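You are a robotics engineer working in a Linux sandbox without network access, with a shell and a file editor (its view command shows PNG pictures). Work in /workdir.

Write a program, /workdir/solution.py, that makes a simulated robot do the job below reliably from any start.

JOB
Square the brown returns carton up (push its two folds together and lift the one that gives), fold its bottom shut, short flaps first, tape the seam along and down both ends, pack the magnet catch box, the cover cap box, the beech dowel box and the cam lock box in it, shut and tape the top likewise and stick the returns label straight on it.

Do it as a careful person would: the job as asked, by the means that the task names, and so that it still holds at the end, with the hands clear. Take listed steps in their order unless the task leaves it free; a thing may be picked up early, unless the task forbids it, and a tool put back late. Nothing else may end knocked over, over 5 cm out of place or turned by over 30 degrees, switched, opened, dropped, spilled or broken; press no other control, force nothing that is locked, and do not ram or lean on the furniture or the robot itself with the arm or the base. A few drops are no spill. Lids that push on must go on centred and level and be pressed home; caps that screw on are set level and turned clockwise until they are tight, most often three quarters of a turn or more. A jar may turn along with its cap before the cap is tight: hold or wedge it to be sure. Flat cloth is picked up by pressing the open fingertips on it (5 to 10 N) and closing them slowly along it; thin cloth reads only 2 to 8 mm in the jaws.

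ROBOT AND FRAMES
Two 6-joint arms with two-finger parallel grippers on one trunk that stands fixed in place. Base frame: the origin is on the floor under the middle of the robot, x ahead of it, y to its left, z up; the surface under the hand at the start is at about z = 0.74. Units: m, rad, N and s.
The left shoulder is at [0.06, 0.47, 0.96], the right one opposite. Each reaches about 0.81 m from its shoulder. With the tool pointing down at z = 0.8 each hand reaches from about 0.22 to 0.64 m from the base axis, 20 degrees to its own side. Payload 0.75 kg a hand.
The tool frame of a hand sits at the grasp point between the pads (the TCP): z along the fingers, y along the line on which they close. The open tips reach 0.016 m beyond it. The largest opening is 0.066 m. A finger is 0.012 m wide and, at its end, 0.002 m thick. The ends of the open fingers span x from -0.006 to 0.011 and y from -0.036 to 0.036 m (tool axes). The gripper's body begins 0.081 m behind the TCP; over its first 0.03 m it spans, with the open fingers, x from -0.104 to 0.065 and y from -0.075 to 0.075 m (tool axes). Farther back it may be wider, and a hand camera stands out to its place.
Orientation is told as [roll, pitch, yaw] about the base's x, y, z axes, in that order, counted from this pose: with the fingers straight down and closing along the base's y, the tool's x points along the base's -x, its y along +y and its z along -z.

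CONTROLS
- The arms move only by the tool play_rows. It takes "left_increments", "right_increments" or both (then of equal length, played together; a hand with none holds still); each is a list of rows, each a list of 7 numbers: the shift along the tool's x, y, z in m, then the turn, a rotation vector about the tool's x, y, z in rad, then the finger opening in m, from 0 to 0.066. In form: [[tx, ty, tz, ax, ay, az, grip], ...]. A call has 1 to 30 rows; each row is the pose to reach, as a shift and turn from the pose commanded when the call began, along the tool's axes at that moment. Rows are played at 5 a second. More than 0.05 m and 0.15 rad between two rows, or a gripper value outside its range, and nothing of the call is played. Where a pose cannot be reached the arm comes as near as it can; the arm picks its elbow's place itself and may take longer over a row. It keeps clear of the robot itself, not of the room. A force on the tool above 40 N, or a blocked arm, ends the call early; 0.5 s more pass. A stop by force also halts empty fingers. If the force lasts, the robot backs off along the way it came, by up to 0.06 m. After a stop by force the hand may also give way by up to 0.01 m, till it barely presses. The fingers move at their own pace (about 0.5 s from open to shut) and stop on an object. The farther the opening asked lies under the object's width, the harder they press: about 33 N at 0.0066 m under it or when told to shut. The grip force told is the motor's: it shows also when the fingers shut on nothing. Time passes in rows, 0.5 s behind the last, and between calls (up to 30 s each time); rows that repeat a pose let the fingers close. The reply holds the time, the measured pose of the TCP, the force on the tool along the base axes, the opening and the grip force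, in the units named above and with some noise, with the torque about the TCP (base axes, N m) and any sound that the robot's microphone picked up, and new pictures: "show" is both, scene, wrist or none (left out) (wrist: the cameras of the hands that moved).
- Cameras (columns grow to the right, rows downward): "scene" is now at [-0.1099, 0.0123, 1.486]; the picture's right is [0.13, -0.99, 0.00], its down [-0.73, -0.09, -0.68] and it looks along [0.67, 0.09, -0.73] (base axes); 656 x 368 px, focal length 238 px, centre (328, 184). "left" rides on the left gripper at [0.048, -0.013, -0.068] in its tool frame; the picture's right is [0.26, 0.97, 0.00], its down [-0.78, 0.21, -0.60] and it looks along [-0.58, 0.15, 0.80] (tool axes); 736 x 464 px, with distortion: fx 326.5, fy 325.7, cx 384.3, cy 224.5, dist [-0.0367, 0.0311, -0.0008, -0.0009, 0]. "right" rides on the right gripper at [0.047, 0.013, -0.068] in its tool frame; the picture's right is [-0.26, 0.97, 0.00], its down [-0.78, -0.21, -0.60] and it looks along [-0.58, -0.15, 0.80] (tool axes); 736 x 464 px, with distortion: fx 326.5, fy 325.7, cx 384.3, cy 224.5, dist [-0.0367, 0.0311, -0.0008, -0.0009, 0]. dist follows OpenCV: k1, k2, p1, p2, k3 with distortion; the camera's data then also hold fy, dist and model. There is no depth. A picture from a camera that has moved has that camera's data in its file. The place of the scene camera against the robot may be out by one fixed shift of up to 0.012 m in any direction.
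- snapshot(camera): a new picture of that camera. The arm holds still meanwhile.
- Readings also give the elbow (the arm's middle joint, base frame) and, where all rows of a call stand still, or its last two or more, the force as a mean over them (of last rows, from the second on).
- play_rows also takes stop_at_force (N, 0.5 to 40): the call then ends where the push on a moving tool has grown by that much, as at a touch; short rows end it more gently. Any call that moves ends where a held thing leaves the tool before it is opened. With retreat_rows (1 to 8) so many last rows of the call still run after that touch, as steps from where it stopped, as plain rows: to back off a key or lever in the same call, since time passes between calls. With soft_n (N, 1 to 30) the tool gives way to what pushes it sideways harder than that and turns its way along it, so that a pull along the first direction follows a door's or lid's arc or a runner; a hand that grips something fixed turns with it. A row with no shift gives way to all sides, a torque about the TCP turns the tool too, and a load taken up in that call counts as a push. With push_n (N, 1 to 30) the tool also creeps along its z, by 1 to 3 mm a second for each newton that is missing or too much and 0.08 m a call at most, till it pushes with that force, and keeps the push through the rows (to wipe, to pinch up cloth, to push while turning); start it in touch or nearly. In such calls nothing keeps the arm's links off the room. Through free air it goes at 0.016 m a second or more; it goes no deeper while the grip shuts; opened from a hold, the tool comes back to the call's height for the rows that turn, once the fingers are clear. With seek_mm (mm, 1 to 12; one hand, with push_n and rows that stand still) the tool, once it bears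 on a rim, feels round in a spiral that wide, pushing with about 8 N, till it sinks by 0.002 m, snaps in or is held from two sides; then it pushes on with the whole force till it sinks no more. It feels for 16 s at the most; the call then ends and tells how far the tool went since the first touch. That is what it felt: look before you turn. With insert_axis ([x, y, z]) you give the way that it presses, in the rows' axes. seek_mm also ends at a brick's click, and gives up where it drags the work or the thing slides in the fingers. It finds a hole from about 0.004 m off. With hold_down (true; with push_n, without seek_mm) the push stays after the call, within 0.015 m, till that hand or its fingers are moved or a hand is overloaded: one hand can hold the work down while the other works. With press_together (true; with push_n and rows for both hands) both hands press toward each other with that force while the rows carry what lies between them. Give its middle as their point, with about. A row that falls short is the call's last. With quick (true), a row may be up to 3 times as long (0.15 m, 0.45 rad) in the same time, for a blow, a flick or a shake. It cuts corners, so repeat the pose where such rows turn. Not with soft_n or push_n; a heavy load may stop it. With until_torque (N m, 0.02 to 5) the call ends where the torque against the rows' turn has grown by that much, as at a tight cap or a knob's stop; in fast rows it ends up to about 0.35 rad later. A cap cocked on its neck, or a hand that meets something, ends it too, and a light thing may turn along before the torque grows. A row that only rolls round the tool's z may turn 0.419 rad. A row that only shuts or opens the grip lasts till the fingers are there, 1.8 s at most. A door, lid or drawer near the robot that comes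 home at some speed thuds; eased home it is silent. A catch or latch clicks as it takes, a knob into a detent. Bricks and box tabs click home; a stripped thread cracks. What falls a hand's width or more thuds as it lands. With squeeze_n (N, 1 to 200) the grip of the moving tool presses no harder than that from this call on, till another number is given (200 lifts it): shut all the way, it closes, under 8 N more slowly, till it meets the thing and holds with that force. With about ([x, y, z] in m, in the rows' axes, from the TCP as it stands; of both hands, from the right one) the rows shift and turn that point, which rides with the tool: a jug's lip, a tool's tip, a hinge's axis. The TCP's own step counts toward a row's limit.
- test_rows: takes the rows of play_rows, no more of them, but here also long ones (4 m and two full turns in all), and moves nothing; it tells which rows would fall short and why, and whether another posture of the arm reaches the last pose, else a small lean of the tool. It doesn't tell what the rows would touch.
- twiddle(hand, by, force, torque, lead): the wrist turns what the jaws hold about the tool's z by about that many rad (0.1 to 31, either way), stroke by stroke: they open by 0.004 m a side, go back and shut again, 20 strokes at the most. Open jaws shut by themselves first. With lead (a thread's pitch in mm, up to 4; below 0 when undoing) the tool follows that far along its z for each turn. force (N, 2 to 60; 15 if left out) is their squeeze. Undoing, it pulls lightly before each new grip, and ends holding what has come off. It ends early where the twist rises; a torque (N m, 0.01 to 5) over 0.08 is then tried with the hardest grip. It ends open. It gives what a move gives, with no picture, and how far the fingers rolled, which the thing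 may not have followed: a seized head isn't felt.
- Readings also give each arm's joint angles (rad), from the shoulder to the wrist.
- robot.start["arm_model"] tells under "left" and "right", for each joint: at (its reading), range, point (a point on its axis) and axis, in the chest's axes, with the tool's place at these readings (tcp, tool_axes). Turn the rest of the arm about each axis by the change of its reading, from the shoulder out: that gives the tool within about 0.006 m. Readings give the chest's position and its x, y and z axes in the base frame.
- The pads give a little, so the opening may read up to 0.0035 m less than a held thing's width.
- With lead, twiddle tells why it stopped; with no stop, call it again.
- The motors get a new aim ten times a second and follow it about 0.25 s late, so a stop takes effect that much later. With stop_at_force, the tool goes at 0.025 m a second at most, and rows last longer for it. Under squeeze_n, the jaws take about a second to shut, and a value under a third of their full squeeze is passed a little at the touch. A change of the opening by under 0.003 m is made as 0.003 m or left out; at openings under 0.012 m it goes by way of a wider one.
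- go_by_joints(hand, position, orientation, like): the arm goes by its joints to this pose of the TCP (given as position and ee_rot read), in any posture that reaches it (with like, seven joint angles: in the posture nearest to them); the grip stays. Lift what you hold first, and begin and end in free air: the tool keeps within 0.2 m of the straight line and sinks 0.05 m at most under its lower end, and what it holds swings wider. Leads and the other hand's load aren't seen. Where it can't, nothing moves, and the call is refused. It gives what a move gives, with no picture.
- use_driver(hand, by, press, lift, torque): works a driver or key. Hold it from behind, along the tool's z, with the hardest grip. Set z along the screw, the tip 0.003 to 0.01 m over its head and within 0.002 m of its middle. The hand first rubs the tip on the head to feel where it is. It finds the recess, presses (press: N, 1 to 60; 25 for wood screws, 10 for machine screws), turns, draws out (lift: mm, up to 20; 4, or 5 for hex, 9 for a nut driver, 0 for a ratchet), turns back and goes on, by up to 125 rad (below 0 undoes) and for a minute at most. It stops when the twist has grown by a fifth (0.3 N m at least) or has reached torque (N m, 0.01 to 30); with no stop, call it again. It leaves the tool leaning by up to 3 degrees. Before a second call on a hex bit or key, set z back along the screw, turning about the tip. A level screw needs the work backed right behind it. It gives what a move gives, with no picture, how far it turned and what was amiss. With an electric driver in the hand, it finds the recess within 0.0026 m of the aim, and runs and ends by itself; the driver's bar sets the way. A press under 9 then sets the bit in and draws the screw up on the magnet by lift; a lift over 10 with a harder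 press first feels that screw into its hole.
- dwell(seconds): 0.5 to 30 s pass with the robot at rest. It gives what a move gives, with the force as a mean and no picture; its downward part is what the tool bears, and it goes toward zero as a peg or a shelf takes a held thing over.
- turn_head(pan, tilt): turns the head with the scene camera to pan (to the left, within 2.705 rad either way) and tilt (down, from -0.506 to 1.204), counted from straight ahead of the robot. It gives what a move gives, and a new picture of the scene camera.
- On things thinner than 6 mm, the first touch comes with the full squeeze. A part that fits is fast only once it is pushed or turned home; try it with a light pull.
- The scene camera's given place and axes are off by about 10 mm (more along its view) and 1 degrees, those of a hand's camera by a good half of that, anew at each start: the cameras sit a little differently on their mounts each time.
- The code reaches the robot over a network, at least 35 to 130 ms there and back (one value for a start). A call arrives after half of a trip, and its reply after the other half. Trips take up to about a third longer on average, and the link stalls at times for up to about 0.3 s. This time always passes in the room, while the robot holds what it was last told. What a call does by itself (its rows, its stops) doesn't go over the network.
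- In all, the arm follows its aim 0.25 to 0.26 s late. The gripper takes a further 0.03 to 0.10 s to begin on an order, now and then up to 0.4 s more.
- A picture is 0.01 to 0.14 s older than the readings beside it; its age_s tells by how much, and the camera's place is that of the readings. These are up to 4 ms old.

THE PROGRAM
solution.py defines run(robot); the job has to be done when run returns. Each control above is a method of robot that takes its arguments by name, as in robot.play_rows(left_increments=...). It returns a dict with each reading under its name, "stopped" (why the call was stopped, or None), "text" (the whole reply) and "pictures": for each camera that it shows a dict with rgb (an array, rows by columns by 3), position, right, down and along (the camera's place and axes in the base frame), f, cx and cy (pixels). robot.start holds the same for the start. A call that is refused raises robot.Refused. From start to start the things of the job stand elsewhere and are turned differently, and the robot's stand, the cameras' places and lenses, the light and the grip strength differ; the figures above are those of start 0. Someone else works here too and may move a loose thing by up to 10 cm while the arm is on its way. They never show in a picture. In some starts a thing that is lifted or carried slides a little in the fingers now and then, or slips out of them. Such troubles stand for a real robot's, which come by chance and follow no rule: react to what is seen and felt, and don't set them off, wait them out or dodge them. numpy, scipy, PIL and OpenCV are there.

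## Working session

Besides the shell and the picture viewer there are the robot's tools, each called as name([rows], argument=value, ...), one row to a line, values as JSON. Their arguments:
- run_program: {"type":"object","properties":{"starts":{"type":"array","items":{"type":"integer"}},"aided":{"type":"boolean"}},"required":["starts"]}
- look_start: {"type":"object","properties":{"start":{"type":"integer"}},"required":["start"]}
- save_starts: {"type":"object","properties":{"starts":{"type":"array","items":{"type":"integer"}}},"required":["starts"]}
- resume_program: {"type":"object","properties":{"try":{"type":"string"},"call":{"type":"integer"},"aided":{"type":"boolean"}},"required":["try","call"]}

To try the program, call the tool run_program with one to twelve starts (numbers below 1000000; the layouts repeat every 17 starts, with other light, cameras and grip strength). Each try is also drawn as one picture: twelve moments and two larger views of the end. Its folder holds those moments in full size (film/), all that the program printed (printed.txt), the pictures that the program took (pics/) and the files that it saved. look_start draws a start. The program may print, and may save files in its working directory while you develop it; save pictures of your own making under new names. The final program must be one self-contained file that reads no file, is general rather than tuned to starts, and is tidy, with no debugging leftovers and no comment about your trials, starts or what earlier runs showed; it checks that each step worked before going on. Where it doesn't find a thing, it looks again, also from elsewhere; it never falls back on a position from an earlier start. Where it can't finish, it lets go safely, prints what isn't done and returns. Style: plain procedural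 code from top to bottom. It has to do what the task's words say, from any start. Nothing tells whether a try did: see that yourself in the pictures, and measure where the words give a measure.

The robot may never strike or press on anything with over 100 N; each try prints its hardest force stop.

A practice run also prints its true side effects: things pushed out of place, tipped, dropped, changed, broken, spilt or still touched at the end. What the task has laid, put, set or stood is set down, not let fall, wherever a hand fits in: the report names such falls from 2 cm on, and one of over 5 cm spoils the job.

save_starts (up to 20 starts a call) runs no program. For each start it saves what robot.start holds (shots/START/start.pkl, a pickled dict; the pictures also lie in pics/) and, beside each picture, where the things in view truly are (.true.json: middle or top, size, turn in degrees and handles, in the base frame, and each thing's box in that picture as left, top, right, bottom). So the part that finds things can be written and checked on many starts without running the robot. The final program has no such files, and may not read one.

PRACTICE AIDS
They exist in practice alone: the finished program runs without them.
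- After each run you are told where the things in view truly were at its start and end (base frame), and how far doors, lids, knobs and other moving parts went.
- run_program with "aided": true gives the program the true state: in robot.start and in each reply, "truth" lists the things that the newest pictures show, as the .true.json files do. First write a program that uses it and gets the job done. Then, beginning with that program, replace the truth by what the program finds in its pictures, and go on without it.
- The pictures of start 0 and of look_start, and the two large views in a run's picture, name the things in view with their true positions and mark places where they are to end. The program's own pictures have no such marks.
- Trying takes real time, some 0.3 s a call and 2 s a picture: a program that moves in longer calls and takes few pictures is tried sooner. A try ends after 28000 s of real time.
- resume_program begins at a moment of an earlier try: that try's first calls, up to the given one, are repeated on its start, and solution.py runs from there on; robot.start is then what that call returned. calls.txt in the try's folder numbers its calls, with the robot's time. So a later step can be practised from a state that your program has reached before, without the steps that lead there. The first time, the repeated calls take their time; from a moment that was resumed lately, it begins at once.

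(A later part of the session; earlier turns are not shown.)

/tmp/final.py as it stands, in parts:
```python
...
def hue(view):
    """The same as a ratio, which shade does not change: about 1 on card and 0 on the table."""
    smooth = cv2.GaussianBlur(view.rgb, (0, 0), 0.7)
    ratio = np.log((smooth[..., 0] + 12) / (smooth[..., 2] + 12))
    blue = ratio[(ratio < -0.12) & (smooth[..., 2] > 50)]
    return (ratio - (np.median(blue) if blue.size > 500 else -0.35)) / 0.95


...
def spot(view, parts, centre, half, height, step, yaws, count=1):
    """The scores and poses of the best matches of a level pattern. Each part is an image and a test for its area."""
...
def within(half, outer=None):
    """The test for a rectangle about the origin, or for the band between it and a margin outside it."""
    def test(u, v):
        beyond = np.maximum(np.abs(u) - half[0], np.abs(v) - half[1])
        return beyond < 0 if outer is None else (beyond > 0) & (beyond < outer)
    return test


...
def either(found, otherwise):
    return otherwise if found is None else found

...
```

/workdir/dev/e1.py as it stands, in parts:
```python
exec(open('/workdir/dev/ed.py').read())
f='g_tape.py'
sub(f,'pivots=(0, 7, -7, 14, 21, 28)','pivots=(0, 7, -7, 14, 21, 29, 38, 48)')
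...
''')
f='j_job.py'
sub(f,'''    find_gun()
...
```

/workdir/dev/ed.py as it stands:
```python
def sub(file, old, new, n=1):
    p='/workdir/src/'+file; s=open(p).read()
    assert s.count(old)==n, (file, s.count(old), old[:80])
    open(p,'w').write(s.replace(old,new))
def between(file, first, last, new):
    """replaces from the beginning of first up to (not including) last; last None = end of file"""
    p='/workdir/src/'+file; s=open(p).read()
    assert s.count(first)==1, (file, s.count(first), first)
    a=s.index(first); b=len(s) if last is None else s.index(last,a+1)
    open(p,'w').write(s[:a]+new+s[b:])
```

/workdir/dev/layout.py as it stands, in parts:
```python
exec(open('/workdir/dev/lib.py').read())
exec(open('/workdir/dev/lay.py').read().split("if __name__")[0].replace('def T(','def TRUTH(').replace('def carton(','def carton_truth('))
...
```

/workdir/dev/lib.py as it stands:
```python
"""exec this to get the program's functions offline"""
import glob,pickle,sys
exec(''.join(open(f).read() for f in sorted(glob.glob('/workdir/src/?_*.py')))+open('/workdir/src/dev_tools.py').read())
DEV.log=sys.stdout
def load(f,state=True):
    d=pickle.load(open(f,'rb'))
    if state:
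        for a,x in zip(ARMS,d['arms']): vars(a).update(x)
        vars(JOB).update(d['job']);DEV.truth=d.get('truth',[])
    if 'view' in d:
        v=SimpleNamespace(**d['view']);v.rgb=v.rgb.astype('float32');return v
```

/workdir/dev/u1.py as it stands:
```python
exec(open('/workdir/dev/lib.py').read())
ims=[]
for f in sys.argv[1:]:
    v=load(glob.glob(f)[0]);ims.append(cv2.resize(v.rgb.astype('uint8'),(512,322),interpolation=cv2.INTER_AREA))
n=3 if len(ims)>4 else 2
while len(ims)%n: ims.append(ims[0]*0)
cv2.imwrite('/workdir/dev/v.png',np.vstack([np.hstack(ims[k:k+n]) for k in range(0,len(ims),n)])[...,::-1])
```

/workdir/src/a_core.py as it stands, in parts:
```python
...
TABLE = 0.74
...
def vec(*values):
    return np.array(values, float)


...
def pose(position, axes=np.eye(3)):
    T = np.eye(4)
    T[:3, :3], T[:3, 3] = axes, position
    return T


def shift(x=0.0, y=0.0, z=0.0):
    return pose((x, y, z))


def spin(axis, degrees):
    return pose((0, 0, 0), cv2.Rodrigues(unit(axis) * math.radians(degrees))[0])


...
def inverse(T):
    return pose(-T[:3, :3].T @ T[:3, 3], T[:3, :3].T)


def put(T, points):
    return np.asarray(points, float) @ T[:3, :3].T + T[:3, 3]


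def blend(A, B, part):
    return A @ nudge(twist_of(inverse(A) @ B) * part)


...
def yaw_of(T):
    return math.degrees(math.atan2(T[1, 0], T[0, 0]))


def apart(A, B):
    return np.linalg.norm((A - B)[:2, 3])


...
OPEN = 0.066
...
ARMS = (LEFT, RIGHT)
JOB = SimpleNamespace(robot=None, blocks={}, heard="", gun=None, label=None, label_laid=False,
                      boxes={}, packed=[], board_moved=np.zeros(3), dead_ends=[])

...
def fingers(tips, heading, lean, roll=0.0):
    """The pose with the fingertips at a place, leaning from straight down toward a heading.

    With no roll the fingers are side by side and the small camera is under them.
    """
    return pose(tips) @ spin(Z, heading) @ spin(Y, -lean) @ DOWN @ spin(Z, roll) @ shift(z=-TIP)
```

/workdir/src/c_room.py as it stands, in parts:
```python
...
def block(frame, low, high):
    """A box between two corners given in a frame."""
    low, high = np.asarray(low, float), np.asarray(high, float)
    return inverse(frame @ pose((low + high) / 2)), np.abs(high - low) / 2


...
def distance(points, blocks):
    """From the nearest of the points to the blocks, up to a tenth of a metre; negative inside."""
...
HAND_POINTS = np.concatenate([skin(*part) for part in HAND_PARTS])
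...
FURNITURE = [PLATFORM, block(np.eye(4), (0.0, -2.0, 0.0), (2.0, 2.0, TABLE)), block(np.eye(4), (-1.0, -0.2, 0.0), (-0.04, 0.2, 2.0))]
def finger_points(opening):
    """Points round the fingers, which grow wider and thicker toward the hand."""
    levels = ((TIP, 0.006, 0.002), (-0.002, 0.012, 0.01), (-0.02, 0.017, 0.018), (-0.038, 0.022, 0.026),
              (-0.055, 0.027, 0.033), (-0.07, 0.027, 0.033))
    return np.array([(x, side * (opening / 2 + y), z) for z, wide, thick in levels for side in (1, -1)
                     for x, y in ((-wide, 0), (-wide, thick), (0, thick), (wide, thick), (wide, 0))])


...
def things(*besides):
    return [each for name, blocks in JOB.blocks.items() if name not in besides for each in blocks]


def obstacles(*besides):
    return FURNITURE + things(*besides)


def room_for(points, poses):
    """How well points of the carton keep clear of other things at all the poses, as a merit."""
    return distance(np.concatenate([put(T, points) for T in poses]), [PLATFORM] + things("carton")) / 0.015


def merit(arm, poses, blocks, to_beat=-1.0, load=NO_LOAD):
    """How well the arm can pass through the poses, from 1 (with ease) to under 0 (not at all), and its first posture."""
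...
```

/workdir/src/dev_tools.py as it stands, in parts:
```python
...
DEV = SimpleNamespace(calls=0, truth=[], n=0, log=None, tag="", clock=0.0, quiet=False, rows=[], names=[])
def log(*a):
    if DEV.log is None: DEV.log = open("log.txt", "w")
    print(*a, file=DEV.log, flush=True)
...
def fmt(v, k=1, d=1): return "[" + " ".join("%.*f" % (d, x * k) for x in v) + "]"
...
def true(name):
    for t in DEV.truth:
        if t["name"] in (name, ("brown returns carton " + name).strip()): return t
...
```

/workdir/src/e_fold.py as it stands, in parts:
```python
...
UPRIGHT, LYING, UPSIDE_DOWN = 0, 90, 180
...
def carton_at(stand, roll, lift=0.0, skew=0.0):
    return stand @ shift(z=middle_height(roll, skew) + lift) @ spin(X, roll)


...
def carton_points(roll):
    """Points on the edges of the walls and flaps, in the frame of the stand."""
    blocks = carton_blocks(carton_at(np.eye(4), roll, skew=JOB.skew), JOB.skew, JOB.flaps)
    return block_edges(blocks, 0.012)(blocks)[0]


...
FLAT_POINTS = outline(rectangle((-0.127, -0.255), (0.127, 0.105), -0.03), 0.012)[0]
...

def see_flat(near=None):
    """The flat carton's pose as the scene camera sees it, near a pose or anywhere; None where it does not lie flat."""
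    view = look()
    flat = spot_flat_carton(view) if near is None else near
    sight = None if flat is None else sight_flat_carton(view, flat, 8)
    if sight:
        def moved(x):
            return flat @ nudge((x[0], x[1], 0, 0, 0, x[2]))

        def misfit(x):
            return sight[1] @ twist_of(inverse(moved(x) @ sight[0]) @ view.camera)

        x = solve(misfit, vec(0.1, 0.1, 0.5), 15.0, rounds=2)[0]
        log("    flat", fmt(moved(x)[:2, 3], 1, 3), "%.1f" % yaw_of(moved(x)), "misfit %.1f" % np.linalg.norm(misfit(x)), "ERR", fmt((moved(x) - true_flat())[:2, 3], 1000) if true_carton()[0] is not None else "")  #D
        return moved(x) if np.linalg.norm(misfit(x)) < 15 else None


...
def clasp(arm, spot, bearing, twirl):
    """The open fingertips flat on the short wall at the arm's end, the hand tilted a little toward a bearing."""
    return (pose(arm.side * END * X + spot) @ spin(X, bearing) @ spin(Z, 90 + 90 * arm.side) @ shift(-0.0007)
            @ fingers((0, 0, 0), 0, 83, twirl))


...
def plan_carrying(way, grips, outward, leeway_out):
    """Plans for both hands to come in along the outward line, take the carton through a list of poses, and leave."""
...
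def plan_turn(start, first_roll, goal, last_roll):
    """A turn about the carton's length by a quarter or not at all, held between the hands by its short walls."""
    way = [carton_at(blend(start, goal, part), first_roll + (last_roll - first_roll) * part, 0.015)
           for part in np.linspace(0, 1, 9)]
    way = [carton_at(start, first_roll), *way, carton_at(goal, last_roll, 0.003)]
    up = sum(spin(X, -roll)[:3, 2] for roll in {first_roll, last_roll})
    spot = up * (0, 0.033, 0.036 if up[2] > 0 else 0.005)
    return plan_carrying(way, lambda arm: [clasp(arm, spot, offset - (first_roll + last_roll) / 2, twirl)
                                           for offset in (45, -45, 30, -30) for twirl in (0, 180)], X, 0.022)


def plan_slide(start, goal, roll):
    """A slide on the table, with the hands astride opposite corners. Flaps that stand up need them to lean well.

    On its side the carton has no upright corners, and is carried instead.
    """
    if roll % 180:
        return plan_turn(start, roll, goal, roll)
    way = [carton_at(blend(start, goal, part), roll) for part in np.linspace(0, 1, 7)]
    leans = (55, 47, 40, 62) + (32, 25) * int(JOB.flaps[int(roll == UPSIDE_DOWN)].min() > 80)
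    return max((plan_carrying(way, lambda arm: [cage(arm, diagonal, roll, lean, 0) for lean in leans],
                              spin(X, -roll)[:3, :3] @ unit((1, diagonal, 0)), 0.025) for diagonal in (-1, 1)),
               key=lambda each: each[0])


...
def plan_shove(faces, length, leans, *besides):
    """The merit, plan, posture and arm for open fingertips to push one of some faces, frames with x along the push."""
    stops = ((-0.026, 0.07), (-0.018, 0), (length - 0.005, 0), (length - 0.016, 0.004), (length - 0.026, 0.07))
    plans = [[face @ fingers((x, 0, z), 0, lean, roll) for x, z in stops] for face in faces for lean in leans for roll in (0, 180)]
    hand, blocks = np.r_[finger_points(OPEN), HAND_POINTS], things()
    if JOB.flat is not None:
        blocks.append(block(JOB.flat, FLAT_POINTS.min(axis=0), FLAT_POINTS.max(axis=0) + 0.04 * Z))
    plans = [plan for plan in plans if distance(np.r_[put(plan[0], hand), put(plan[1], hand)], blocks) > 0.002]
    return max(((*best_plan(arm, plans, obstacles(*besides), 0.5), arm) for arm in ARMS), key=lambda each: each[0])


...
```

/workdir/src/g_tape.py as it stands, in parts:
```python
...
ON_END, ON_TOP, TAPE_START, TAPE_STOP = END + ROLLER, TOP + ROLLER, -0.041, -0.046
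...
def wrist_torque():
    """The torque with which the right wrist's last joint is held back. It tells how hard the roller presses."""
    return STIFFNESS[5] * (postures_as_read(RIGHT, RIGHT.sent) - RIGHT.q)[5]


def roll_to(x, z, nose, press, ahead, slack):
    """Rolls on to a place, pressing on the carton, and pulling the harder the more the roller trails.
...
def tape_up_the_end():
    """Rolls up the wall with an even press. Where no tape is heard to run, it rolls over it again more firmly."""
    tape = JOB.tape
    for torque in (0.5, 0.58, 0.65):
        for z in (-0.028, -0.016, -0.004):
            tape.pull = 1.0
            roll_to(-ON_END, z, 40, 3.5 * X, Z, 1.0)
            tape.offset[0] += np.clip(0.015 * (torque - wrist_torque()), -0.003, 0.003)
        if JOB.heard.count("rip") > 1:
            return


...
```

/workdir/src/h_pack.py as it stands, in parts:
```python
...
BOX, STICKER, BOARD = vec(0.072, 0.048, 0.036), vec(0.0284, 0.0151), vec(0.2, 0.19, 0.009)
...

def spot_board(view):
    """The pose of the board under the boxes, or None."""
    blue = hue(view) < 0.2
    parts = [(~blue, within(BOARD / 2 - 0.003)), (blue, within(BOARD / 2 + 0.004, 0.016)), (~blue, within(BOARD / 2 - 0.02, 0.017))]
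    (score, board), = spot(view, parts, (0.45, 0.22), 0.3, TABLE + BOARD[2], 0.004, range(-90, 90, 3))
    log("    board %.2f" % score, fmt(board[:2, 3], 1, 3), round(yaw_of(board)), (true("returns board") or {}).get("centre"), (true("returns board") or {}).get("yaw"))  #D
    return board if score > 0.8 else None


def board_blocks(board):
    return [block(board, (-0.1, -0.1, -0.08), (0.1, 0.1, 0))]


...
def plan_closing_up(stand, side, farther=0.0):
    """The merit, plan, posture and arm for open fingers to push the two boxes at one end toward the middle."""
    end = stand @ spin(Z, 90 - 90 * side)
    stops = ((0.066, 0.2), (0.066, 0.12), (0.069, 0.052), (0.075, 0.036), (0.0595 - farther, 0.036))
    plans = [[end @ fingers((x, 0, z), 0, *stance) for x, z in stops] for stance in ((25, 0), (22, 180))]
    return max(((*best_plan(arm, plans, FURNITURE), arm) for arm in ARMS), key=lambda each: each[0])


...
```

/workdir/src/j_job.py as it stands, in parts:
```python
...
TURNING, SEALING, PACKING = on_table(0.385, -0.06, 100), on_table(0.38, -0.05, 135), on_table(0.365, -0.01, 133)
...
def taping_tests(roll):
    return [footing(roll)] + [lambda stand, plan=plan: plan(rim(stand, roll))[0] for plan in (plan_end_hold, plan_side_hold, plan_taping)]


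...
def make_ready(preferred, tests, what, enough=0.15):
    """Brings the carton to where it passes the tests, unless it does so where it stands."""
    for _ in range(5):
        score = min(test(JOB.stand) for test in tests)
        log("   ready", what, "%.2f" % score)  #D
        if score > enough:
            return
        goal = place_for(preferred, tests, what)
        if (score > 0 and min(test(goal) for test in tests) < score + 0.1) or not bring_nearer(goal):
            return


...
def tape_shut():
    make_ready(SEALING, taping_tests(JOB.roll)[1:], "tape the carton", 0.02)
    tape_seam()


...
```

```bash
cd /workdir; grep -n -E "board( fit)? [0-9]|v0..s_square" runs/091_start168/log.txt | head -12 | cut -c1-140; echo; sed -n '/== turn_upside_down/,/TROUBLE/p' runs/091_start155/log.txt | cut -c1-140 | tail -32; echo; sed -n '/== tape_shut2/,/TROUBLE/p' runs/091_start141/log.txt | grep -E "  R |in hand|!!|ready|PLACE|carton r" | cut -c1-125 | tail -32; grep -E "ready|PLACE" runs/091_start141/log.txt | tail -6
```

```text
83:    board 0.87 [0.406 0.396] 78 [0.404, 0.391, 0.744] 164.0
84:    board fit 0.61 [0.404 0.395 0.750] 74
87:    board fit 0.85 [0.408 0.388 0.754] 164
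104:    board fit 0.84 [0.408 0.387 0.754] 164
119:    board fit 0.84 [0.407 0.390 0.754] 164
153:  v032s_square_up t=153  phi=90.0 
157:  v033s_square_up t=153  phi=90.0 
158:    board 0.87 [0.406 0.396] 78 [0.404, 0.391, 0.744] 164.0
159:    board fit 0.60 [0.404 0.395 0.750] 74
161:   shove left board 1.0
163:  v034s_square_up t=164 K[0.410 0.030 0.746] x[-0.00 1.00 -0.00] z[1.00 0.00 0.00] phi=2.0 
164:    board 0.87 [0.402 0.396] 75 [0.404, 0.391, 0.744] 164.0

== turn_upside_down call 159 t=267 real 408
   ready turn the carton 0.83
   PLACE turn the carton 0.48 (0.385 -0.060 100)
   places turn the carton 0.48
    160 l p[0.373 0.002 0.852] e[1.2 -0.5 0.2] r[0.1 -0.1 -0.1] f[-3 5 4] w66.0 q[0.8 0.8 2.0 -0.6 -1.2 -1.2]
    route 2 0.0 [0.1  0.02]
    161 r p[0.414 -0.277 0.876] e[5.3 -19.2 23.5] r[0.4 -0.6 0.2] f[-6 0 3] w66.0 q[-0.1 0.7 2.0 -1.6 -1.6 -0.9]
    162 r p[0.410 -0.258 0.853] e[2.0 0.3 0.7] r[-0.1 -0.5 0.2] f[-4 -0 3] w66.0 q[-0.0 0.8 2.0 -1.6 -1.5 -1.0]
  v052s_turn_upside_down t=282 K[0.385 -0.125 0.818] x[-0.13 0.99 0.00] z[0.99 0.13 0.00] phi=89.9 
    carton r90 (0.393 -0.127 98.0) skew -1.3 flaps [0 -2 0 -1] share 0.71 ERR [8.1 -1.9] 0.3 skew -0.1
    164 l p[0.375 -0.020 0.851] e[0.5 -1.0 -0.5] r[0.1 -0.2 0.2] f[-3 4 4] w66.0 q[0.8 0.8 1.9 -0.6 -1.2 -1.2]
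    164 r p[0.405 -0.236 0.852] e[-0.5 0.0 0.2] r[-0.1 -0.5 -0.0] f[5 0 -7] w66.0 q[0.0 0.7 2.0 -1.5 -1.5 -1.0]
    165 l p[0.375 -0.021 0.851] e[0.5 -1.7 -1.1] r[0.2 -0.0 0.3] f[-5 12 2] w65.9 q[0.8 0.8 1.9 -0.6 -1.1 -1.2]
    165 r p[0.404 -0.235 0.852] e[-0.9 1.4 0.1] r[-0.3 -0.5 -0.0] f[6 -7 -6] w66.0 q[0.0 0.7 2.0 -1.5 -1.5 -1.0]
    166 l p[0.398 0.052 0.894] e[-0.3 -1.4 7.7] r[-0.3 -1.2 -0.4] f[-7 9 8] w65.8 q[0.6 0.6 2.0 -1.0 -1.1 0.6]
    166 r p[0.436 -0.161 0.891] e[-0.9 1.8 4.8] r[0.3 -1.3 0.5] f[-7 -9 7] w65.6 q[0.2 0.7 1.7 -1.6 -1.4 0.9]
    167 l p[0.402 0.052 0.886] e[3.7 -1.5 11.6] r[-0.9 -1.7 0.3] f[-8 13 8] w65.5 q[0.6 0.6 2.0 -1.0 -1.1 0.6]
    167 r p[0.439 -0.161 0.883] e[2.3 1.8 8.3] r[0.7 -1.2 -0.0] f[-6 -11 8] w65.6 q[0.2 0.7 1.7 -1.6 -1.4 0.9]
    168 l p[0.401 0.053 0.878] e[2.1 -0.6 2.9] r[-0.4 -0.6 -0.1] f[-3 2 3] w66.0 q[0.6 0.6 2.0 -1.0 -1.1 0.6]
    168 r p[0.437 -0.160 0.877] e[0.8 2.3 2.6] r[0.3 -0.8 0.4] f[-2 -0 2] w66.0 q[0.2 0.8 1.7 -1.6 -1.4 0.9]
    169 l p[0.394 0.075 0.884] e[-0.1 -0.6 -0.9] r[0.3 -0.1 -0.3] f[4 -4 -6] w66.0 q[0.6 0.6 2.1 -1.0 -1.2 0.6]
    169 r p[0.438 -0.184 0.883] e[-2.1 0.0 -1.5] r[-0.3 -0.1 0.4] f[7 2 -6] w66.0 q[0.2 0.7 1.7 -1.6 -1.5 0.9]
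    route 2 0.0 [0.019 0.1  ]
    170 l p[0.269 0.419 1.059] e[-0.6 -1.3 -1.4] r[0.1 0.4 -0.1] f[5 -2 3] w66.0 q[0.2 -0.7 2.2 0.0 1.4 -0.2]
    route 2 0.0 [0.019 0.1  ]
    172 r p[0.273 -0.421 1.059] e[3.3 -0.7 -0.9] r[-0.4 -0.5 -0.6] f[5 1 4] w66.0 q[0.2 -0.7 2.2 0.1 1.4 -0.2]
    173 r p[0.269 -0.419 1.058] e[-0.9 0.9 -2.1] r[-0.0 0.3 0.2] f[4 2 1] w66.0 q[0.2 -0.7 2.2 0.1 1.4 -0.2]
  v053s_turn_upside_down t=309 K[0.437 -0.049 0.818] x[-0.17 0.99 -0.00] z[0.99 0.17 0.00] phi=89.7 
    carton r180 (0.395 -0.056 100.6) skew 0.8 flaps [-0 1 -0 0] share 0.47 ERR [-41.8 -7.1] 0.9 skew -0.3
    carton r90 (0.444 -0.049 100.0) skew -1.1 flaps [0 -3 0 -0] share 0.79 ERR [7.5 -0.2] 0.3 skew -0.3
   TROUBLE the carton has not turned over

   ready tape the carton 0.27
    carton r0 (0.383 -0.049 140.7) skew -2.2 flaps [51 51 87 90] share 0.93 ERR [4.4 4.1] 0.0 skew -1.8
    carton r0 (0.384 -0.050 141.0) skew -1.8 flaps [90 90 90 90] share 0.91 ERR [5.2 3.2] 0.3 skew -1.8
   in hand 0.52 1 [9 -2 4 -1 117 -17] w22.6
    !! stopped in row 1 (right hand): the held thing left the tool; the commanded pose is now the measured one stopped in row
   in hand 0.61 1 [4 -1 2 -0 28 -7] w21.7
   in hand 0.53 24 [2 -0 0 -5 44 2] w21.7
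  R [-127 -41] o [-3 0] off [4 3 -10] p0.0 a0.0 w21.7 T-0.01 0
  R [-121 -41] o [-3 0] off [7 4 -15] p-2.0 a-0.8 w21.7 T0.19 0
    !! None heard: rip, snap, rip
  R [-121 -35] o [-3 0] off [9 2 -2] p2.5 a-1.8 w21.7 T0.50 2
  R [-121 -28] o [-3 0] off [9 1 -3] p1.0 a-2.3 w21.7 T0.30 1
  R [-121 -16] o [0 0] off [7 0 -2] p1.0 a-2.6 w21.7 T0.34 1
    !! None heard: rip
  R [-121 -4] o [2 0] off [4 0 -3] p1.0 a-2.7 w21.7 T0.43 2
  R [-121 -2] o [3 0] off [2 -0 0] p1.9 a-2.7 w21.7 T0.46 2
  R [-119 10] o [3 0] off [8 -2 4] p1.9 a-2.7 w21.7 T0.08 2
  R [-113 20] o [3 0] off [2 1 -7] p0.7 a-2.1 w21.7 T0.18 2
  R [-113 20] o [3 0] off [2 -1 -1] p2.7 a-2.3 w21.7 T0.35 2
  R [-100 22] o [3 0] off [-8 1 -8] p1.0 a-2.2 w21.8 T0.18 2
  R [-97 22] o [3 0] off [-6 0 -6] p2.0 a-2.4 w22.4 T0.32 2
  R [-97 22] o [3 0] off [-4 -0 -5] p3.7 a-2.4 w22.6 T0.53 2
   in hand 0.46 3 [4 -2 1 -3 38 85] w22.6
  R [-94 14] o [3 0] off [-13 1 -2] p4.8 a-2.4 w23.2 T0.57 2
  R [-94 14] o [3 0] off [-5 0 1] p8.0 a-2.6 w24.0 T0.85 2
  R [-72 14] o [3 1] off [-4 -3 9] p8.0 a-2.6 w26.0 T0.66 2
  R [-50 14] o [3 7] off [-11 -2 5] p8.0 a-1.7 w28.0 T0.97 2
   PLACE shut the carton 0.50 (0.380 -0.050 142)
   ready shut the carton 0.33
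   ready tape the carton 0.27
   ready tape the carton 0.11
   ready tape the carton 0.11
   ready tape the carton 0.10
```

```bash
cd /workdir; sed -n 165,182p runs/091_start168/log.txt | grep -E "board|v0" | cut -c1-130; sed -n '/== tape_shut2/,/TROUBLE/p' runs/091_start141/log.txt | grep -E "^  v" | tail -8 | cut -c1-150; sed -n '/== tape_shut2/,/TROUBLE/p' runs/091_start141/log.txt | grep -E " r p\[" | tail -13 | cut -c1-110;  F=$(sed -n '/== tape_shut2/,/TROUBLE/p' runs/091_start141/log.txt | grep -E "^  v...r" | tail -3 | awk '{print "runs/091_start141/"$1".pkl"}'); python3 dev/u1.py runs/091_start168/v035s* $F
```

```text
    board fit 0.63 [0.403 0.395 0.750] 74
  v035s_square_up t=181  phi=90.0 
    board 0.81 [0.374 0.112] -90 [0.421, 0.453, 0.744] 165.0
    board fit 0.50 [0.380 0.110 0.749] -90
   board shoved [19 67] [-30 -283]
  v036l_square_up t=186 
    board fit 0.33 [0.382 0.110 0.749] -90
  v138r_tape_shut2 t=1196 
  v139s_tape_shut2 t=1199 K[0.379 -0.053 0.792] x[-0.77 0.63 0.00] z[-0.00 -0.00 1.00] phi=88.2 bb=90 bt=89 ft=90 lb=90 lt=92 rb=90
  v140r_tape_shut2 t=1207 
  v141r_tape_shut2 t=1214 
  v142r_tape_shut2 t=1222 
  v143r_tape_shut2 t=1255 
  v144r_seat t=1272 
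  v145r_tape_shut2 t=1272 
    651 r p[0.590 -0.208 0.931] e[-1.1 2.0 -8.3] r[1.0 2.2 -0.0] f[10 -2 -11] w21.7 q[0.2 0.6 1.9 -0.8 -1.0 1.
    652 r p[0.590 -0.208 0.943] e[0.3 0.3 -7.7] r[0.8 1.8 -0.2] f[11 0 -10] w21.7 q[0.2 0.6 1.9 -0.8 -1.0 1.2]
    653 r p[0.590 -0.208 0.948] e[1.2 -0.8 -5.1] r[0.9 2.0 -0.4] f[11 -1 -11] w21.7 q[0.2 0.6 1.9 -0.8 -1.0 1.
    654 r p[0.576 -0.195 0.980] e[1.0 1.2 -3.5] r[2.4 2.5 0.0] f[11 -1 -9] w21.7 q[0.3 0.5 1.9 -0.8 -1.0 1.1]
    655 r p[0.553 -0.178 1.003] e[1.9 -0.8 -9.7] r[0.5 1.7 -0.2] f[12 1 -10] w21.7 q[0.3 0.4 2.0 -0.7 -0.9 0.9
    656 r p[0.553 -0.177 1.010] e[1.6 -0.7 -3.5] r[0.9 1.4 -0.4] f[9 0 -10] w21.7 q[0.3 0.4 2.0 -0.7 -0.9 0.9]
    657 r p[0.532 -0.161 1.019] e[6.2 -4.7 -7.2] r[-0.6 0.3 -0.6] f[12 -1 -8] w21.8 q[0.4 0.3 2.0 -0.7 -0.9 0.
    658 r p[0.529 -0.158 1.020] e[5.0 -3.2 -6.5] r[-0.4 0.5 -0.6] f[12 -1 -9] w22.4 q[0.4 0.3 2.0 -0.6 -0.9 0.
    659 r p[0.528 -0.158 1.021] e[4.5 -2.8 -5.6] r[0.0 0.7 -0.6] f[12 -0 -6] w22.6 q[0.4 0.3 2.0 -0.6 -0.9 0.7
    662 r p[0.524 -0.157 1.023] e[7.7 -9.1 -1.3] r[-0.4 -0.2 -1.6] f[15 -6 2] w23.2 q[0.4 0.3 2.1 -0.6 -0.9 0.
    663 r p[0.521 -0.153 1.024] e[4.4 -5.6 -0.1] r[0.5 0.5 -0.9] f[13 -5 4] w24.0 q[0.5 0.3 2.1 -0.6 -0.9 0.7]
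    664 r p[0.505 -0.140 1.032] e[5.9 -6.4 7.1] r[1.8 0.6 -1.2] f[15 -6 6] w26.0 q[0.5 0.3 2.1 -0.5 -0.9 0.7]
    665 r p[0.490 -0.128 1.036] e[7.3 -7.9 4.5] r[0.7 -0.4 -1.4] f[16 -4 5] w28.0 q[0.6 0.2 2.1 -0.4 -0.8 0.6]
```

View /workdir/dev/v.png

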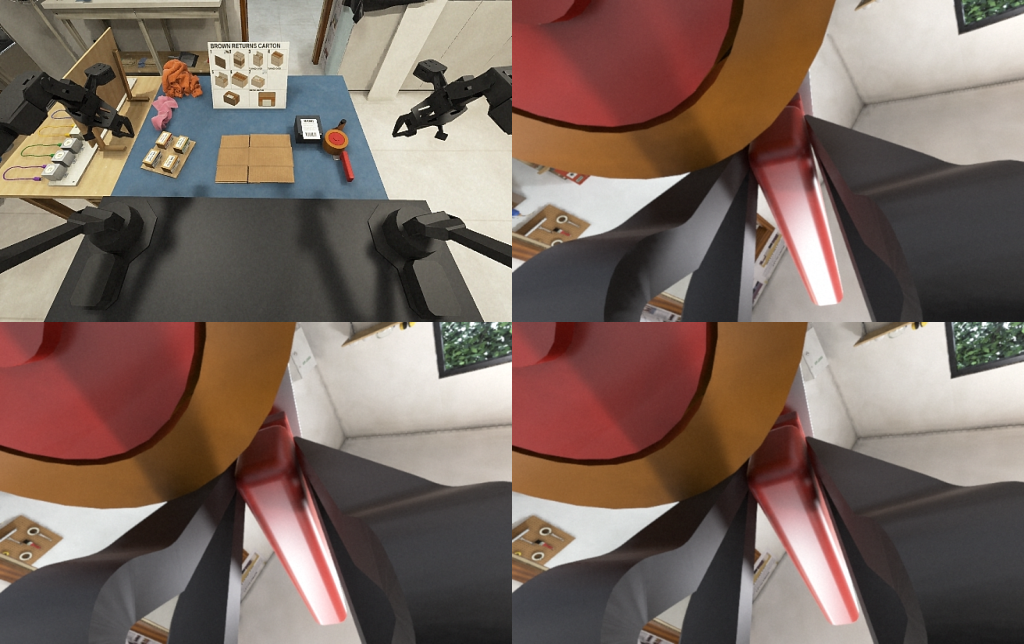

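```bash
cd /workdir; python3 - <<'E'
import glob,re
for f in sorted(glob.glob('runs/09[01]_start*/log.txt')):
    out=[]
    for l in open(f):
        m=re.match(r'  R \[(-100|-97|-94|-72) (22|14)\] o \[(\S+) (\S+)\] off \[(\S+) \S+ (\S+)\].* w(\S+) T(\S+)',l)
        if m:
            if m[1]=='-100' and out and not out[-1].startswith('100'): print(f[5:17],*out);out=[]
            out.append('%s:%s,%s,%s,%s'%(m[1][1:],m[4],m[5],m[6],m[8][1:]))
    if out: print(f[5:17],*out)
E
```

```text
090_start121 100:0,4,-2,0.14 97:0,9,-0,0.01 94:0,-1,1,0.52 72:0,-4,0,0.27
090_start123 100:0,3,1,0.08 97:0,6,1,0.05 94:0,1,6,0.44 72:4,-2,2,0.29
090_start123 100:0,5,3,0.11 97:0,8,3,.01 94:0,-1,6,0.59 72:4,-4,2,0.22
090_start128 100:0,4,-2,0.03 97:0,8,-2,0.03 94:0,-3,-1,0.44 72:-1,-2,-0,0.27
090_start128 100:0,5,-0,0.07 97:0,7,2,.01 94:0,-3,1,0.39 72:0,-1,-1,0.30
090_start135 100:0,5,-1,0.13 97:0,9,-0,0.08 94:0,-1,-0,0.61 72:-0,-3,-0,0.37
090_start135 100:0,4,-0,0.14 97:0,8,1,0.03 94:0,-2,0,0.40 72:0,-2,-0,0.33
090_start136 100:0,4,-2,0.20 97:0,9,0,0.00 94:0,-2,-0,0.54 72:-0,-3,1,0.42
090_start136 100:0,5,-2,0.07 97:0,8,-2,.06 94:0,-2,-1,0.53 72:-0,-1,-0,0.36
090_start139 100:0,5,-3,0.19 97:0,9,-2,0.05 94:0,-2,-0,0.49 72:-0,-3,-0,0.27
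090_start139 100:0,5,-3,0.12 97:0,8,-1,0.03 94:0,-2,-1,0.40 72:-1,-1,-1,0.43
090_start143 100:0,4,-3,0.16 97:0,8,-2,.03 94:0,-0,-0,0.54 72:-0,-2,-0,0.45
090_start143 100:0,5,-1,0.13 97:0,9,-0,.01 94:0,-2,-0,0.55 72:-0,-3,0,0.34
090_start146 100:0,5,-2,0.19 97:0,8,-1,0.02 94:0,-2,0,0.58 72:0,-1,-1,0.43
090_start146 100:0,5,-2,0.08 97:0,7,-2,.04 94:0,-1,-1,0.55 72:-1,-3,-1,0.32
090_start149 100:0,5,-2,.04 97:0,8,-1,.00 94:0,-3,-0,0.47 72:-0,-2,0,0.33
090_start149 100:0,5,-2,0.14 97:0,8,0,.01 94:0,-2,0,0.33 72:0,-2,-1,0.32
091_start121 100:0,4,-1,0.07 97:0,9,-0,0.03 94:0,-2,1,0.57 72:0,-1,-0,0.20
091_start121 100:0,6,-2,0.17 97:0,8,-1,0.07 94:0,-2,-0,0.44 72:-0,-2,-0,0.35
091_start127 100:0,4,-2,0.00 97:0,7,-3,0.01 94:0,-0,-0,0.50 72:-0,-3,0,0.40
091_start127 100:0,6,-2,0.09 97:0,7,-2,.03 94:0,-0,0,0.51 72:0,-4,-0,0.32
091_start141 100:0,4,-1,0.29 97:0,8,-1,0.03 94:0,-1,2,0.59 72:1,-3,-0,0.34
091_start141 100:0,-8,-8,.18 97:0,-6,-6,.32 97:0,-4,-5,.53 94:0,-13,-2,.57 94:0,-5,1,.85 72:1,-4,9,.66
091_start147 100:0,5,-3,0.22 97:0,9,-1,0.08 94:0,-1,0,0.46 72:0,-5,-1,0.32
091_start147 100:0,5,-3,0.07 97:0,5,-3,.02 94:0,0,2,0.51 72:1,-1,-2,0.41
091_start154 100:0,4,-0,0.20 97:0,7,1,0.04 94:0,-5,-4,0.38 72:-3,1,-2,0.38
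091_start154 100:0,5,2,0.24 97:0,8,2,0.05 94:0,-3,3,0.62
091_start154 100:0,6,-3,0.14 97:0,8,-3,.00 94:0,-3,-5,0.44 72:-3,-0,-1,0.34
091_start157 100:0,4,-3,0.13 97:0,7,-1,.04 94:0,-2,-3,0.47 72:-2,-1,0,0.29
091_start157 100:0,5,-0,0.04 97:0,8,-1,.05 94:0,-3,-2,0.53 72:-1,-2,0,0.40
091_start159 100:0,6,-4,.01 97:0,9,-3,.00 94:0,-0,-3,0.46 72:-2,-3,-0,0.36
091_start159 100:0,5,-2,0.09 97:0,8,-2,.03 94:0,-1,-1,0.57 72:-1,-4,-2,0.23
091_start161 100:0,5,-0,0.12 97:0,7,0,0.09 94:0,-2,-2,0.52 72:-1,-0,-1,0.30
091_start165 100:0,4,-4,0.14 97:0,8,-2,0.00 94:0,-1,1,0.56 72:1,-2,0,0.42
091_start165 100:0,4,-3,0.07 97:0,7,-1,.03 94:0,-0,1,0.44 72:0,-3,-0,0.46
091_start167 100:0,5,-0,0.11 97:0,7,-0,0.07 94:0,-0,3,0.47 72:2,-2,-0,0.34
091_start167 100:0,4,2,0.08 97:0,7,1,.02 94:0,-0,2,0.38 72:1,-2,-0,0.33
```

```bash
cd /workdir; cat > dev/q3.py <<'E'
exec(open('/workdir/dev/lib.py').read())
load(sorted(glob.glob('runs/091_start155/v*s_turn_upside_down.pkl'))[-1])
S=JOB.stand;print(fmt(S[:2,3],1,3),yaw_of(S),JOB.roll,JOB.dead_ends, JOB.edge)
def parts(start,r0,goal,r1):
    way=[carton_at(blend(start,goal,p),r0+(r1-r0)*p,0.015) for p in np.linspace(0,1,9)]
    room=room_for(put(inverse(carton_at(np.eye(4), UPRIGHT)), carton_points(UPRIGHT)), way[1:])
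    return room
import builtins
_t=together
def together(found,room=1.0):
    LASTF[:]=[[round(f[0],2) for f in found],round(room,2)];return _t(found,room)
LASTF=[]
plan_slide(S,TURNING,90);print('slide',LASTF);plan_turn(S,90,TURNING,180);print('turn',LASTF)
for dy in (-0.06,-0.03,0.03,0.06,0.08):
    M=S@shift(dy);plan_slide(M,TURNING,90);print(dy,LASTF,round(room_for(carton_points(90),[M]),2))
load(sorted(glob.glob('runs/091_start161/v*s_close_up_boxes.pkl'))[-1])
S=JOB.stand;print(fmt(S[:2,3],1,3),yaw_of(S))
for side in (1,-1):
    end = S @ spin(Z, 90 - 90 * side);stops = ((0.066, 0.2), (0.066, 0.12), (0.069, 0.052), (0.075, 0.036), (0.0595, 0.036))
    for arm in ARMS:
        print(side,arm.name,[(st,round(merit(arm,[end @ fingers((x, 0, z), 0, *st) for x, z in stops],FURNITURE)[0],2)) for st in ((25,0),(22,180),(20,0),(17,180),(28,180))])
E
python3 dev/q3.py; grep -E "carton r" runs/091_start161/log.txt | tail -22 | cut -c1-50 | uniq | tr '\n' ' ' | sed 's/carton r0//g; s/skew[^(]*//g'
```

```text
[0.444 -0.049] 100.16375571687277 90 [] 0.265
slide [[np.float64(-0.07), np.float64(-0.16)], np.float64(3.15)]
turn [[np.float64(0.14), np.float64(-0.04)], np.float64(5.41)]
-0.06 [[np.float64(0.47), np.float64(-0.14)], np.float64(3.15)] 3.59
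-0.03 [[np.float64(0.01), np.float64(-0.18)], np.float64(3.15)] 5.59
0.03 [[np.float64(-0.08), np.float64(0.04)], np.float64(3.15)] 3.29
0.06 [[np.float64(-0.04), np.float64(0.69)], np.float64(1.92)] 1.3
0.08 [[np.float64(-0.04), np.float64(0.72)], np.float64(0.94)] 0.07
[0.387 0.013] 122.07385150157891
1 left [((25, 0), -inf), ((22, 180), np.float64(-0.19)), ((20, 0), np.float64(-0.22)), ((17, 180), np.float64(0.69)), ((28, 180), -inf)]
1 right [((25, 0), np.float64(-0.07)), ((22, 180), -inf), ((20, 0), -inf), ((17, 180), -inf), ((28, 180), np.float64(0.41))]
-1 left [((25, 0), np.float64(0.91)), ((22, 180), np.float64(-0.18)), ((20, 0), np.float64(0.71)), ((17, 180), np.float64(-0.2)), ((28, 180), np.float64(-0.15))]
-1 right [((25, 0), -inf), ((22, 180), -inf), ((20, 0), -inf), ((17, 180), -inf), ((28, 180), -inf)]
    carton r270 (0.365 -0.078 94.3) (0.368 -0.079 91.9) (0.418 -0.077 92.1) (0.368 -0.079 91.7) (0.370 -0.007 132.9) (0.369 -0.006 132.7) (0.370 -0.000 126.1) (0.370 -0.000 126.3) (0.379 0.006 126.5) (0.379 0.006 126.8) (0.386 0.015 121.9) (0.386 0.014 122.2) (0.386 0.014 121.9) (0.386 0.014 122.1) (0.386 0.013 122.3) (0.387 0.013 122.1) 
```

```bash
cd /workdir; grep -n -A8 "^def hue" src/b_see.py; cat > dev/q3.py <<'E'
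exec(open('/workdir/dev/lib.py').read())
load(sorted(glob.glob('runs/091_start155/v*s_turn_upside_down.pkl'))[-1])
S=JOB.stand;roll=90
way=[carton_at(blend(S,TURNING,p),roll,0.015) for p in np.linspace(0,1,5)];way=[carton_at(S,roll),*way]
for arm in ARMS:
  for h in (0.033,0.05):
    out=[]
    for off in range(-90,91,15):
        best=[]
        for tw in (0,180):
            g=clasp(arm,vec(0,h,0),off-roll,tw);o=pose(arm.side*0.022*X)
            P=[way[0]@o@g]+[w@g for w in way]
            best.append((merit(arm,P,obstacles('carton'))[0],merit(arm,P,FURNITURE)[0]))
        out.append('%d:%.1f/%.1f'%(off,*np.max(best,axis=0)))
    print(arm.name,h,*out)
E
python3 dev/q3.py
```

```text
73:def hue(view):
74-    """The same as a ratio, which shade does not change: about 1 on card and 0 on the table."""
75-    smooth = cv2.GaussianBlur(view.rgb, (0, 0), 0.7)
76-    ratio = np.log((smooth[..., 0] + 12) / (smooth[..., 2] + 12))
77-    blue = ratio[(ratio < -0.12) & (smooth[..., 2] > 50)]
78-    return (ratio - (np.median(blue) if blue.size > 500 else -0.35)) / 0.95
79-
80-
81-def whiteness(view):
left 0.033 -90:-0.7/1.0 -75:-0.7/1.0 -60:-0.1/1.0 -45:-0.1/1.0 -30:-0.2/1.0 -15:-0.1/1.0 0:0.1/1.0 15:-0.1/1.0 30:-0.2/1.0 45:-0.1/1.0 60:0.1/1.0 75:-0.5/1.0 90:-0.7/1.0
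left 0.05 -90:-0.0/1.0 -75:-0.0/1.0 -60:0.2/1.0 -45:0.6/1.0 -30:0.5/1.0 -15:0.6/1.0 0:0.8/1.0 15:0.6/1.0 30:0.5/1.0 45:0.6/1.0 60:0.2/1.0 75:-0.0/1.0 90:-0.0/1.0
right 0.033 -90:-0.0/1.0 -75:-0.5/1.0 -60:-0.3/1.0 -45:-0.3/1.0 -30:-0.2/1.0 -15:-0.5/1.0 0:-0.3/1.0 15:-0.2/1.0 30:-0.6/1.0 45:-1.0/0.9 60:-1.1/0.8 75:-1.2/0.8 90:-0.5/0.7
right 0.05 -90:0.0/1.0 -75:0.1/1.0 -60:-0.2/1.0 -45:-0.2/1.0 -30:-0.0/1.0 -15:-0.1/1.0 0:-0.1/1.0 15:-0.2/1.0 30:-0.0/1.0 45:-0.5/1.0 60:-0.5/1.0 75:-0.7/0.9 90:-0.5/0.8
```

```bash
cd /workdir; python3 - <<'E'
exec(open('/workdir/dev/ed.py').read())
between('h_pack.py','def spot_board(view):','def board_blocks','''def spot_board(view):
    """The pose of the board under the boxes, or None. A part of the flat carton may look much like it."""
    blue = hue(view) < 0.2
    parts = [(~blue, within(BOARD / 2 - 0.003)), (blue, within(BOARD / 2 + 0.004, 0.016)), (~blue, within(BOARD / 2 - 0.02, 0.017))]
    centre, half = ((0.45, 0.22), 0.3) if JOB.board is None else (JOB.board[:2, 3], 0.27)
    for score, board in spot(view, parts, centre, half, TABLE + BOARD[2], 0.004, range(-90, 90, 3), 10):
        log("    board %.2f" % score, fmt(board[:2, 3], 1, 3), round(yaw_of(board)), (true("returns board") or {}).get("centre"), (true("returns board") or {}).get("yaw"))  #D
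        if score > 0.72 and distance(board[None, :3, 3], flat_blocks()) > 0.06 and apart(board, either(JOB.board, board)) < 0.18:
            return board


''')
sub('a_core.py','boxes={}, packed=[], board_moved','flat=None, board=None, boxes={}, packed=[], board_moved')
sub('e_fold.py','''    hand, blocks = np.r_[finger_points(OPEN), HAND_POINTS], things()
    if JOB.flat is not None:
        blocks.append(block(JOB.flat, FLAT_POINTS.min(axis=0), FLAT_POINTS.max(axis=0) + 0.04 * Z))
''','''    hand, blocks = np.r_[finger_points(OPEN), HAND_POINTS], things() + flat_blocks()
''')
sub('e_fold.py','''def see_flat(near=None):''','''def flat_blocks():
    return [] if JOB.flat is None else [block(JOB.flat, FLAT_POINTS.min(axis=0), FLAT_POINTS.max(axis=0) + 0.04 * Z)]


def see_flat(near=None):''')
between('e_fold.py','''    up = sum(spin(X, -roll)''','def plan_slide','''    up = sum(spin(X, -roll)[:3, 2] for roll in {first_roll, last_roll})
    holds = [(0.033, (45, -45, 30, -30))] + [(0.053, (0, 20, -20))] * (first_roll == last_roll)
    return max((plan_carrying(way, lambda arm: [clasp(arm, up * (0, height, 0.036 if up[2] > 0 else 0.005), offset - (first_roll + last_roll) / 2, twirl)
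                                                for offset in offsets for twirl in (0, 180)], X, 0.022)
                for height, offsets in holds), key=lambda each: min(each[0], 0.3))


''')
sub('g_tape.py','''    tape.pull = 1.0
    for _ in range(5):
        roll_to(-0.1, ON_TOP + 0.008, 15, 0 * Z, X, 1.0)
        if wrist_torque() < 0.2:
            break''','''    for _ in range(5):
        tape.pull = 1.0
        if roll_to(-0.1, ON_TOP + 0.008, 15, 0 * Z, X, 1.0)[0] > -0.002 and wrist_torque() < 0.13:
            break''')
sub('j_job.py','taping_tests(JOB.roll)[1:], "tape the carton", 0.02)','taping_tests(JOB.roll)[1:], "tape the carton")')
sub('h_pack.py','for stance in ((25, 0), (22, 180))]','for stance in ((25, 0), (22, 180), (21, 0), (27, 180), (18, 180))]')
E
cat > dev/q4.py <<'E'
exec(open('/workdir/dev/lib.py').read())
import re,os
DEV.log=open('/dev/null','w')
n=0
for d in sorted(glob.glob('runs/09[01]_start*')):
    L=open(d+'/log.txt').read().split('\n');out=[]
    for k,l in enumerate(L):
        if re.match(r'    board 0\.\d\d',l) and L[k-1].startswith('  v'):
            v=load(d+'/'+L[k-1].split()[0]+'.pkl');t=true('returns board')
            if not t or len(out)>3: continue
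            blue = hue(v) < 0.2
            parts = [(~blue, within(BOARD / 2 - 0.003)), (blue, within(BOARD / 2 + 0.004, 0.016)), (~blue, within(BOARD / 2 - 0.02, 0.017))]
            f=spot(v, parts, t['centre'][:2], 0.27, TABLE + BOARD[2], 0.004, range(-90, 90, 3), 10)
            dist=[np.linalg.norm(b[:2,3]-t['centre'][:2]) for s,b in f]
            out.append('%.2f/%.2f'%(max([s for (s,b),x in zip(f,dist) if x<0.025],default=0),max([s for (s,b),x in zip(f,dist) if 0.06<x<0.25],default=0)))
    print(d[5:],*out,end=' | ')
E
OMP_NUM_THREADS=1 timeout 400 python3 dev/q4.py
```

```text
090_start121 0.91/0.66 0.91/0.66 0.91/0.65 0.89/0.72 | 090_start123 0.92/0.69 0.92/0.69 0.92/0.67 0.92/0.68 | 090_start127 0.89/0.65 0.89/0.65 0.89/0.65 0.89/0.65 | 090_start128 0.90/0.67 0.90/0.67 0.91/0.71 0.89/0.63 | 090_start135 0.91/0.69 | 090_start136 0.89/0.66 0.89/0.66 0.86/0.73 0.88/0.63 | 090_start139 0.90/0.68 0.90/0.68 0.90/0.76 0.89/0.67 | 090_start141 0.92/0.69 | 090_start143 0.88/0.66 0.88/0.66 | 090_start146 0.91/0.67 0.91/0.67 0.91/0.67 0.91/0.77 | 090_start147 0.92/0.65 0.92/0.65 0.92/0.65 | 090_start149 0.92/0.70 0.92/0.68 0.89/0.68 0.92/0.71 | 091_start121 0.91/0.65 0.91/0.65 0.91/0.65 0.89/0.71 | 091_start127 0.89/0.65 0.89/0.65 0.83/0.73 0.88/0.64 | 091_start141 0.92/0.69 | 091_start147 0.92/0.65 0.92/0.65 0.92/0.65 0.89/0.67 | 091_start154 0.91/0.68 0.91/0.68 | 091_start155 0.89/0.66 0.89/0.66 0.89/0.66 0.89/0.66 | 091_start157 0.93/0.68 0.93/0.68 0.92/0.67 0.92/0.68 | 091_start159 | 091_start161 0.93/0.63 0.93/0.63 0.81/0.74 0.91/0.63 | 091_start165 0.90/0.66 0.90/0.65 0.90/0.65 0.90/0.64 | 091_start167 0.89/0.72 0.92/0.69 0.93/0.65 0.93/0.65 | 091_start168 0.89/0.67 0.89/0.66 0.89/0.74 0.87/0.65 | 
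```

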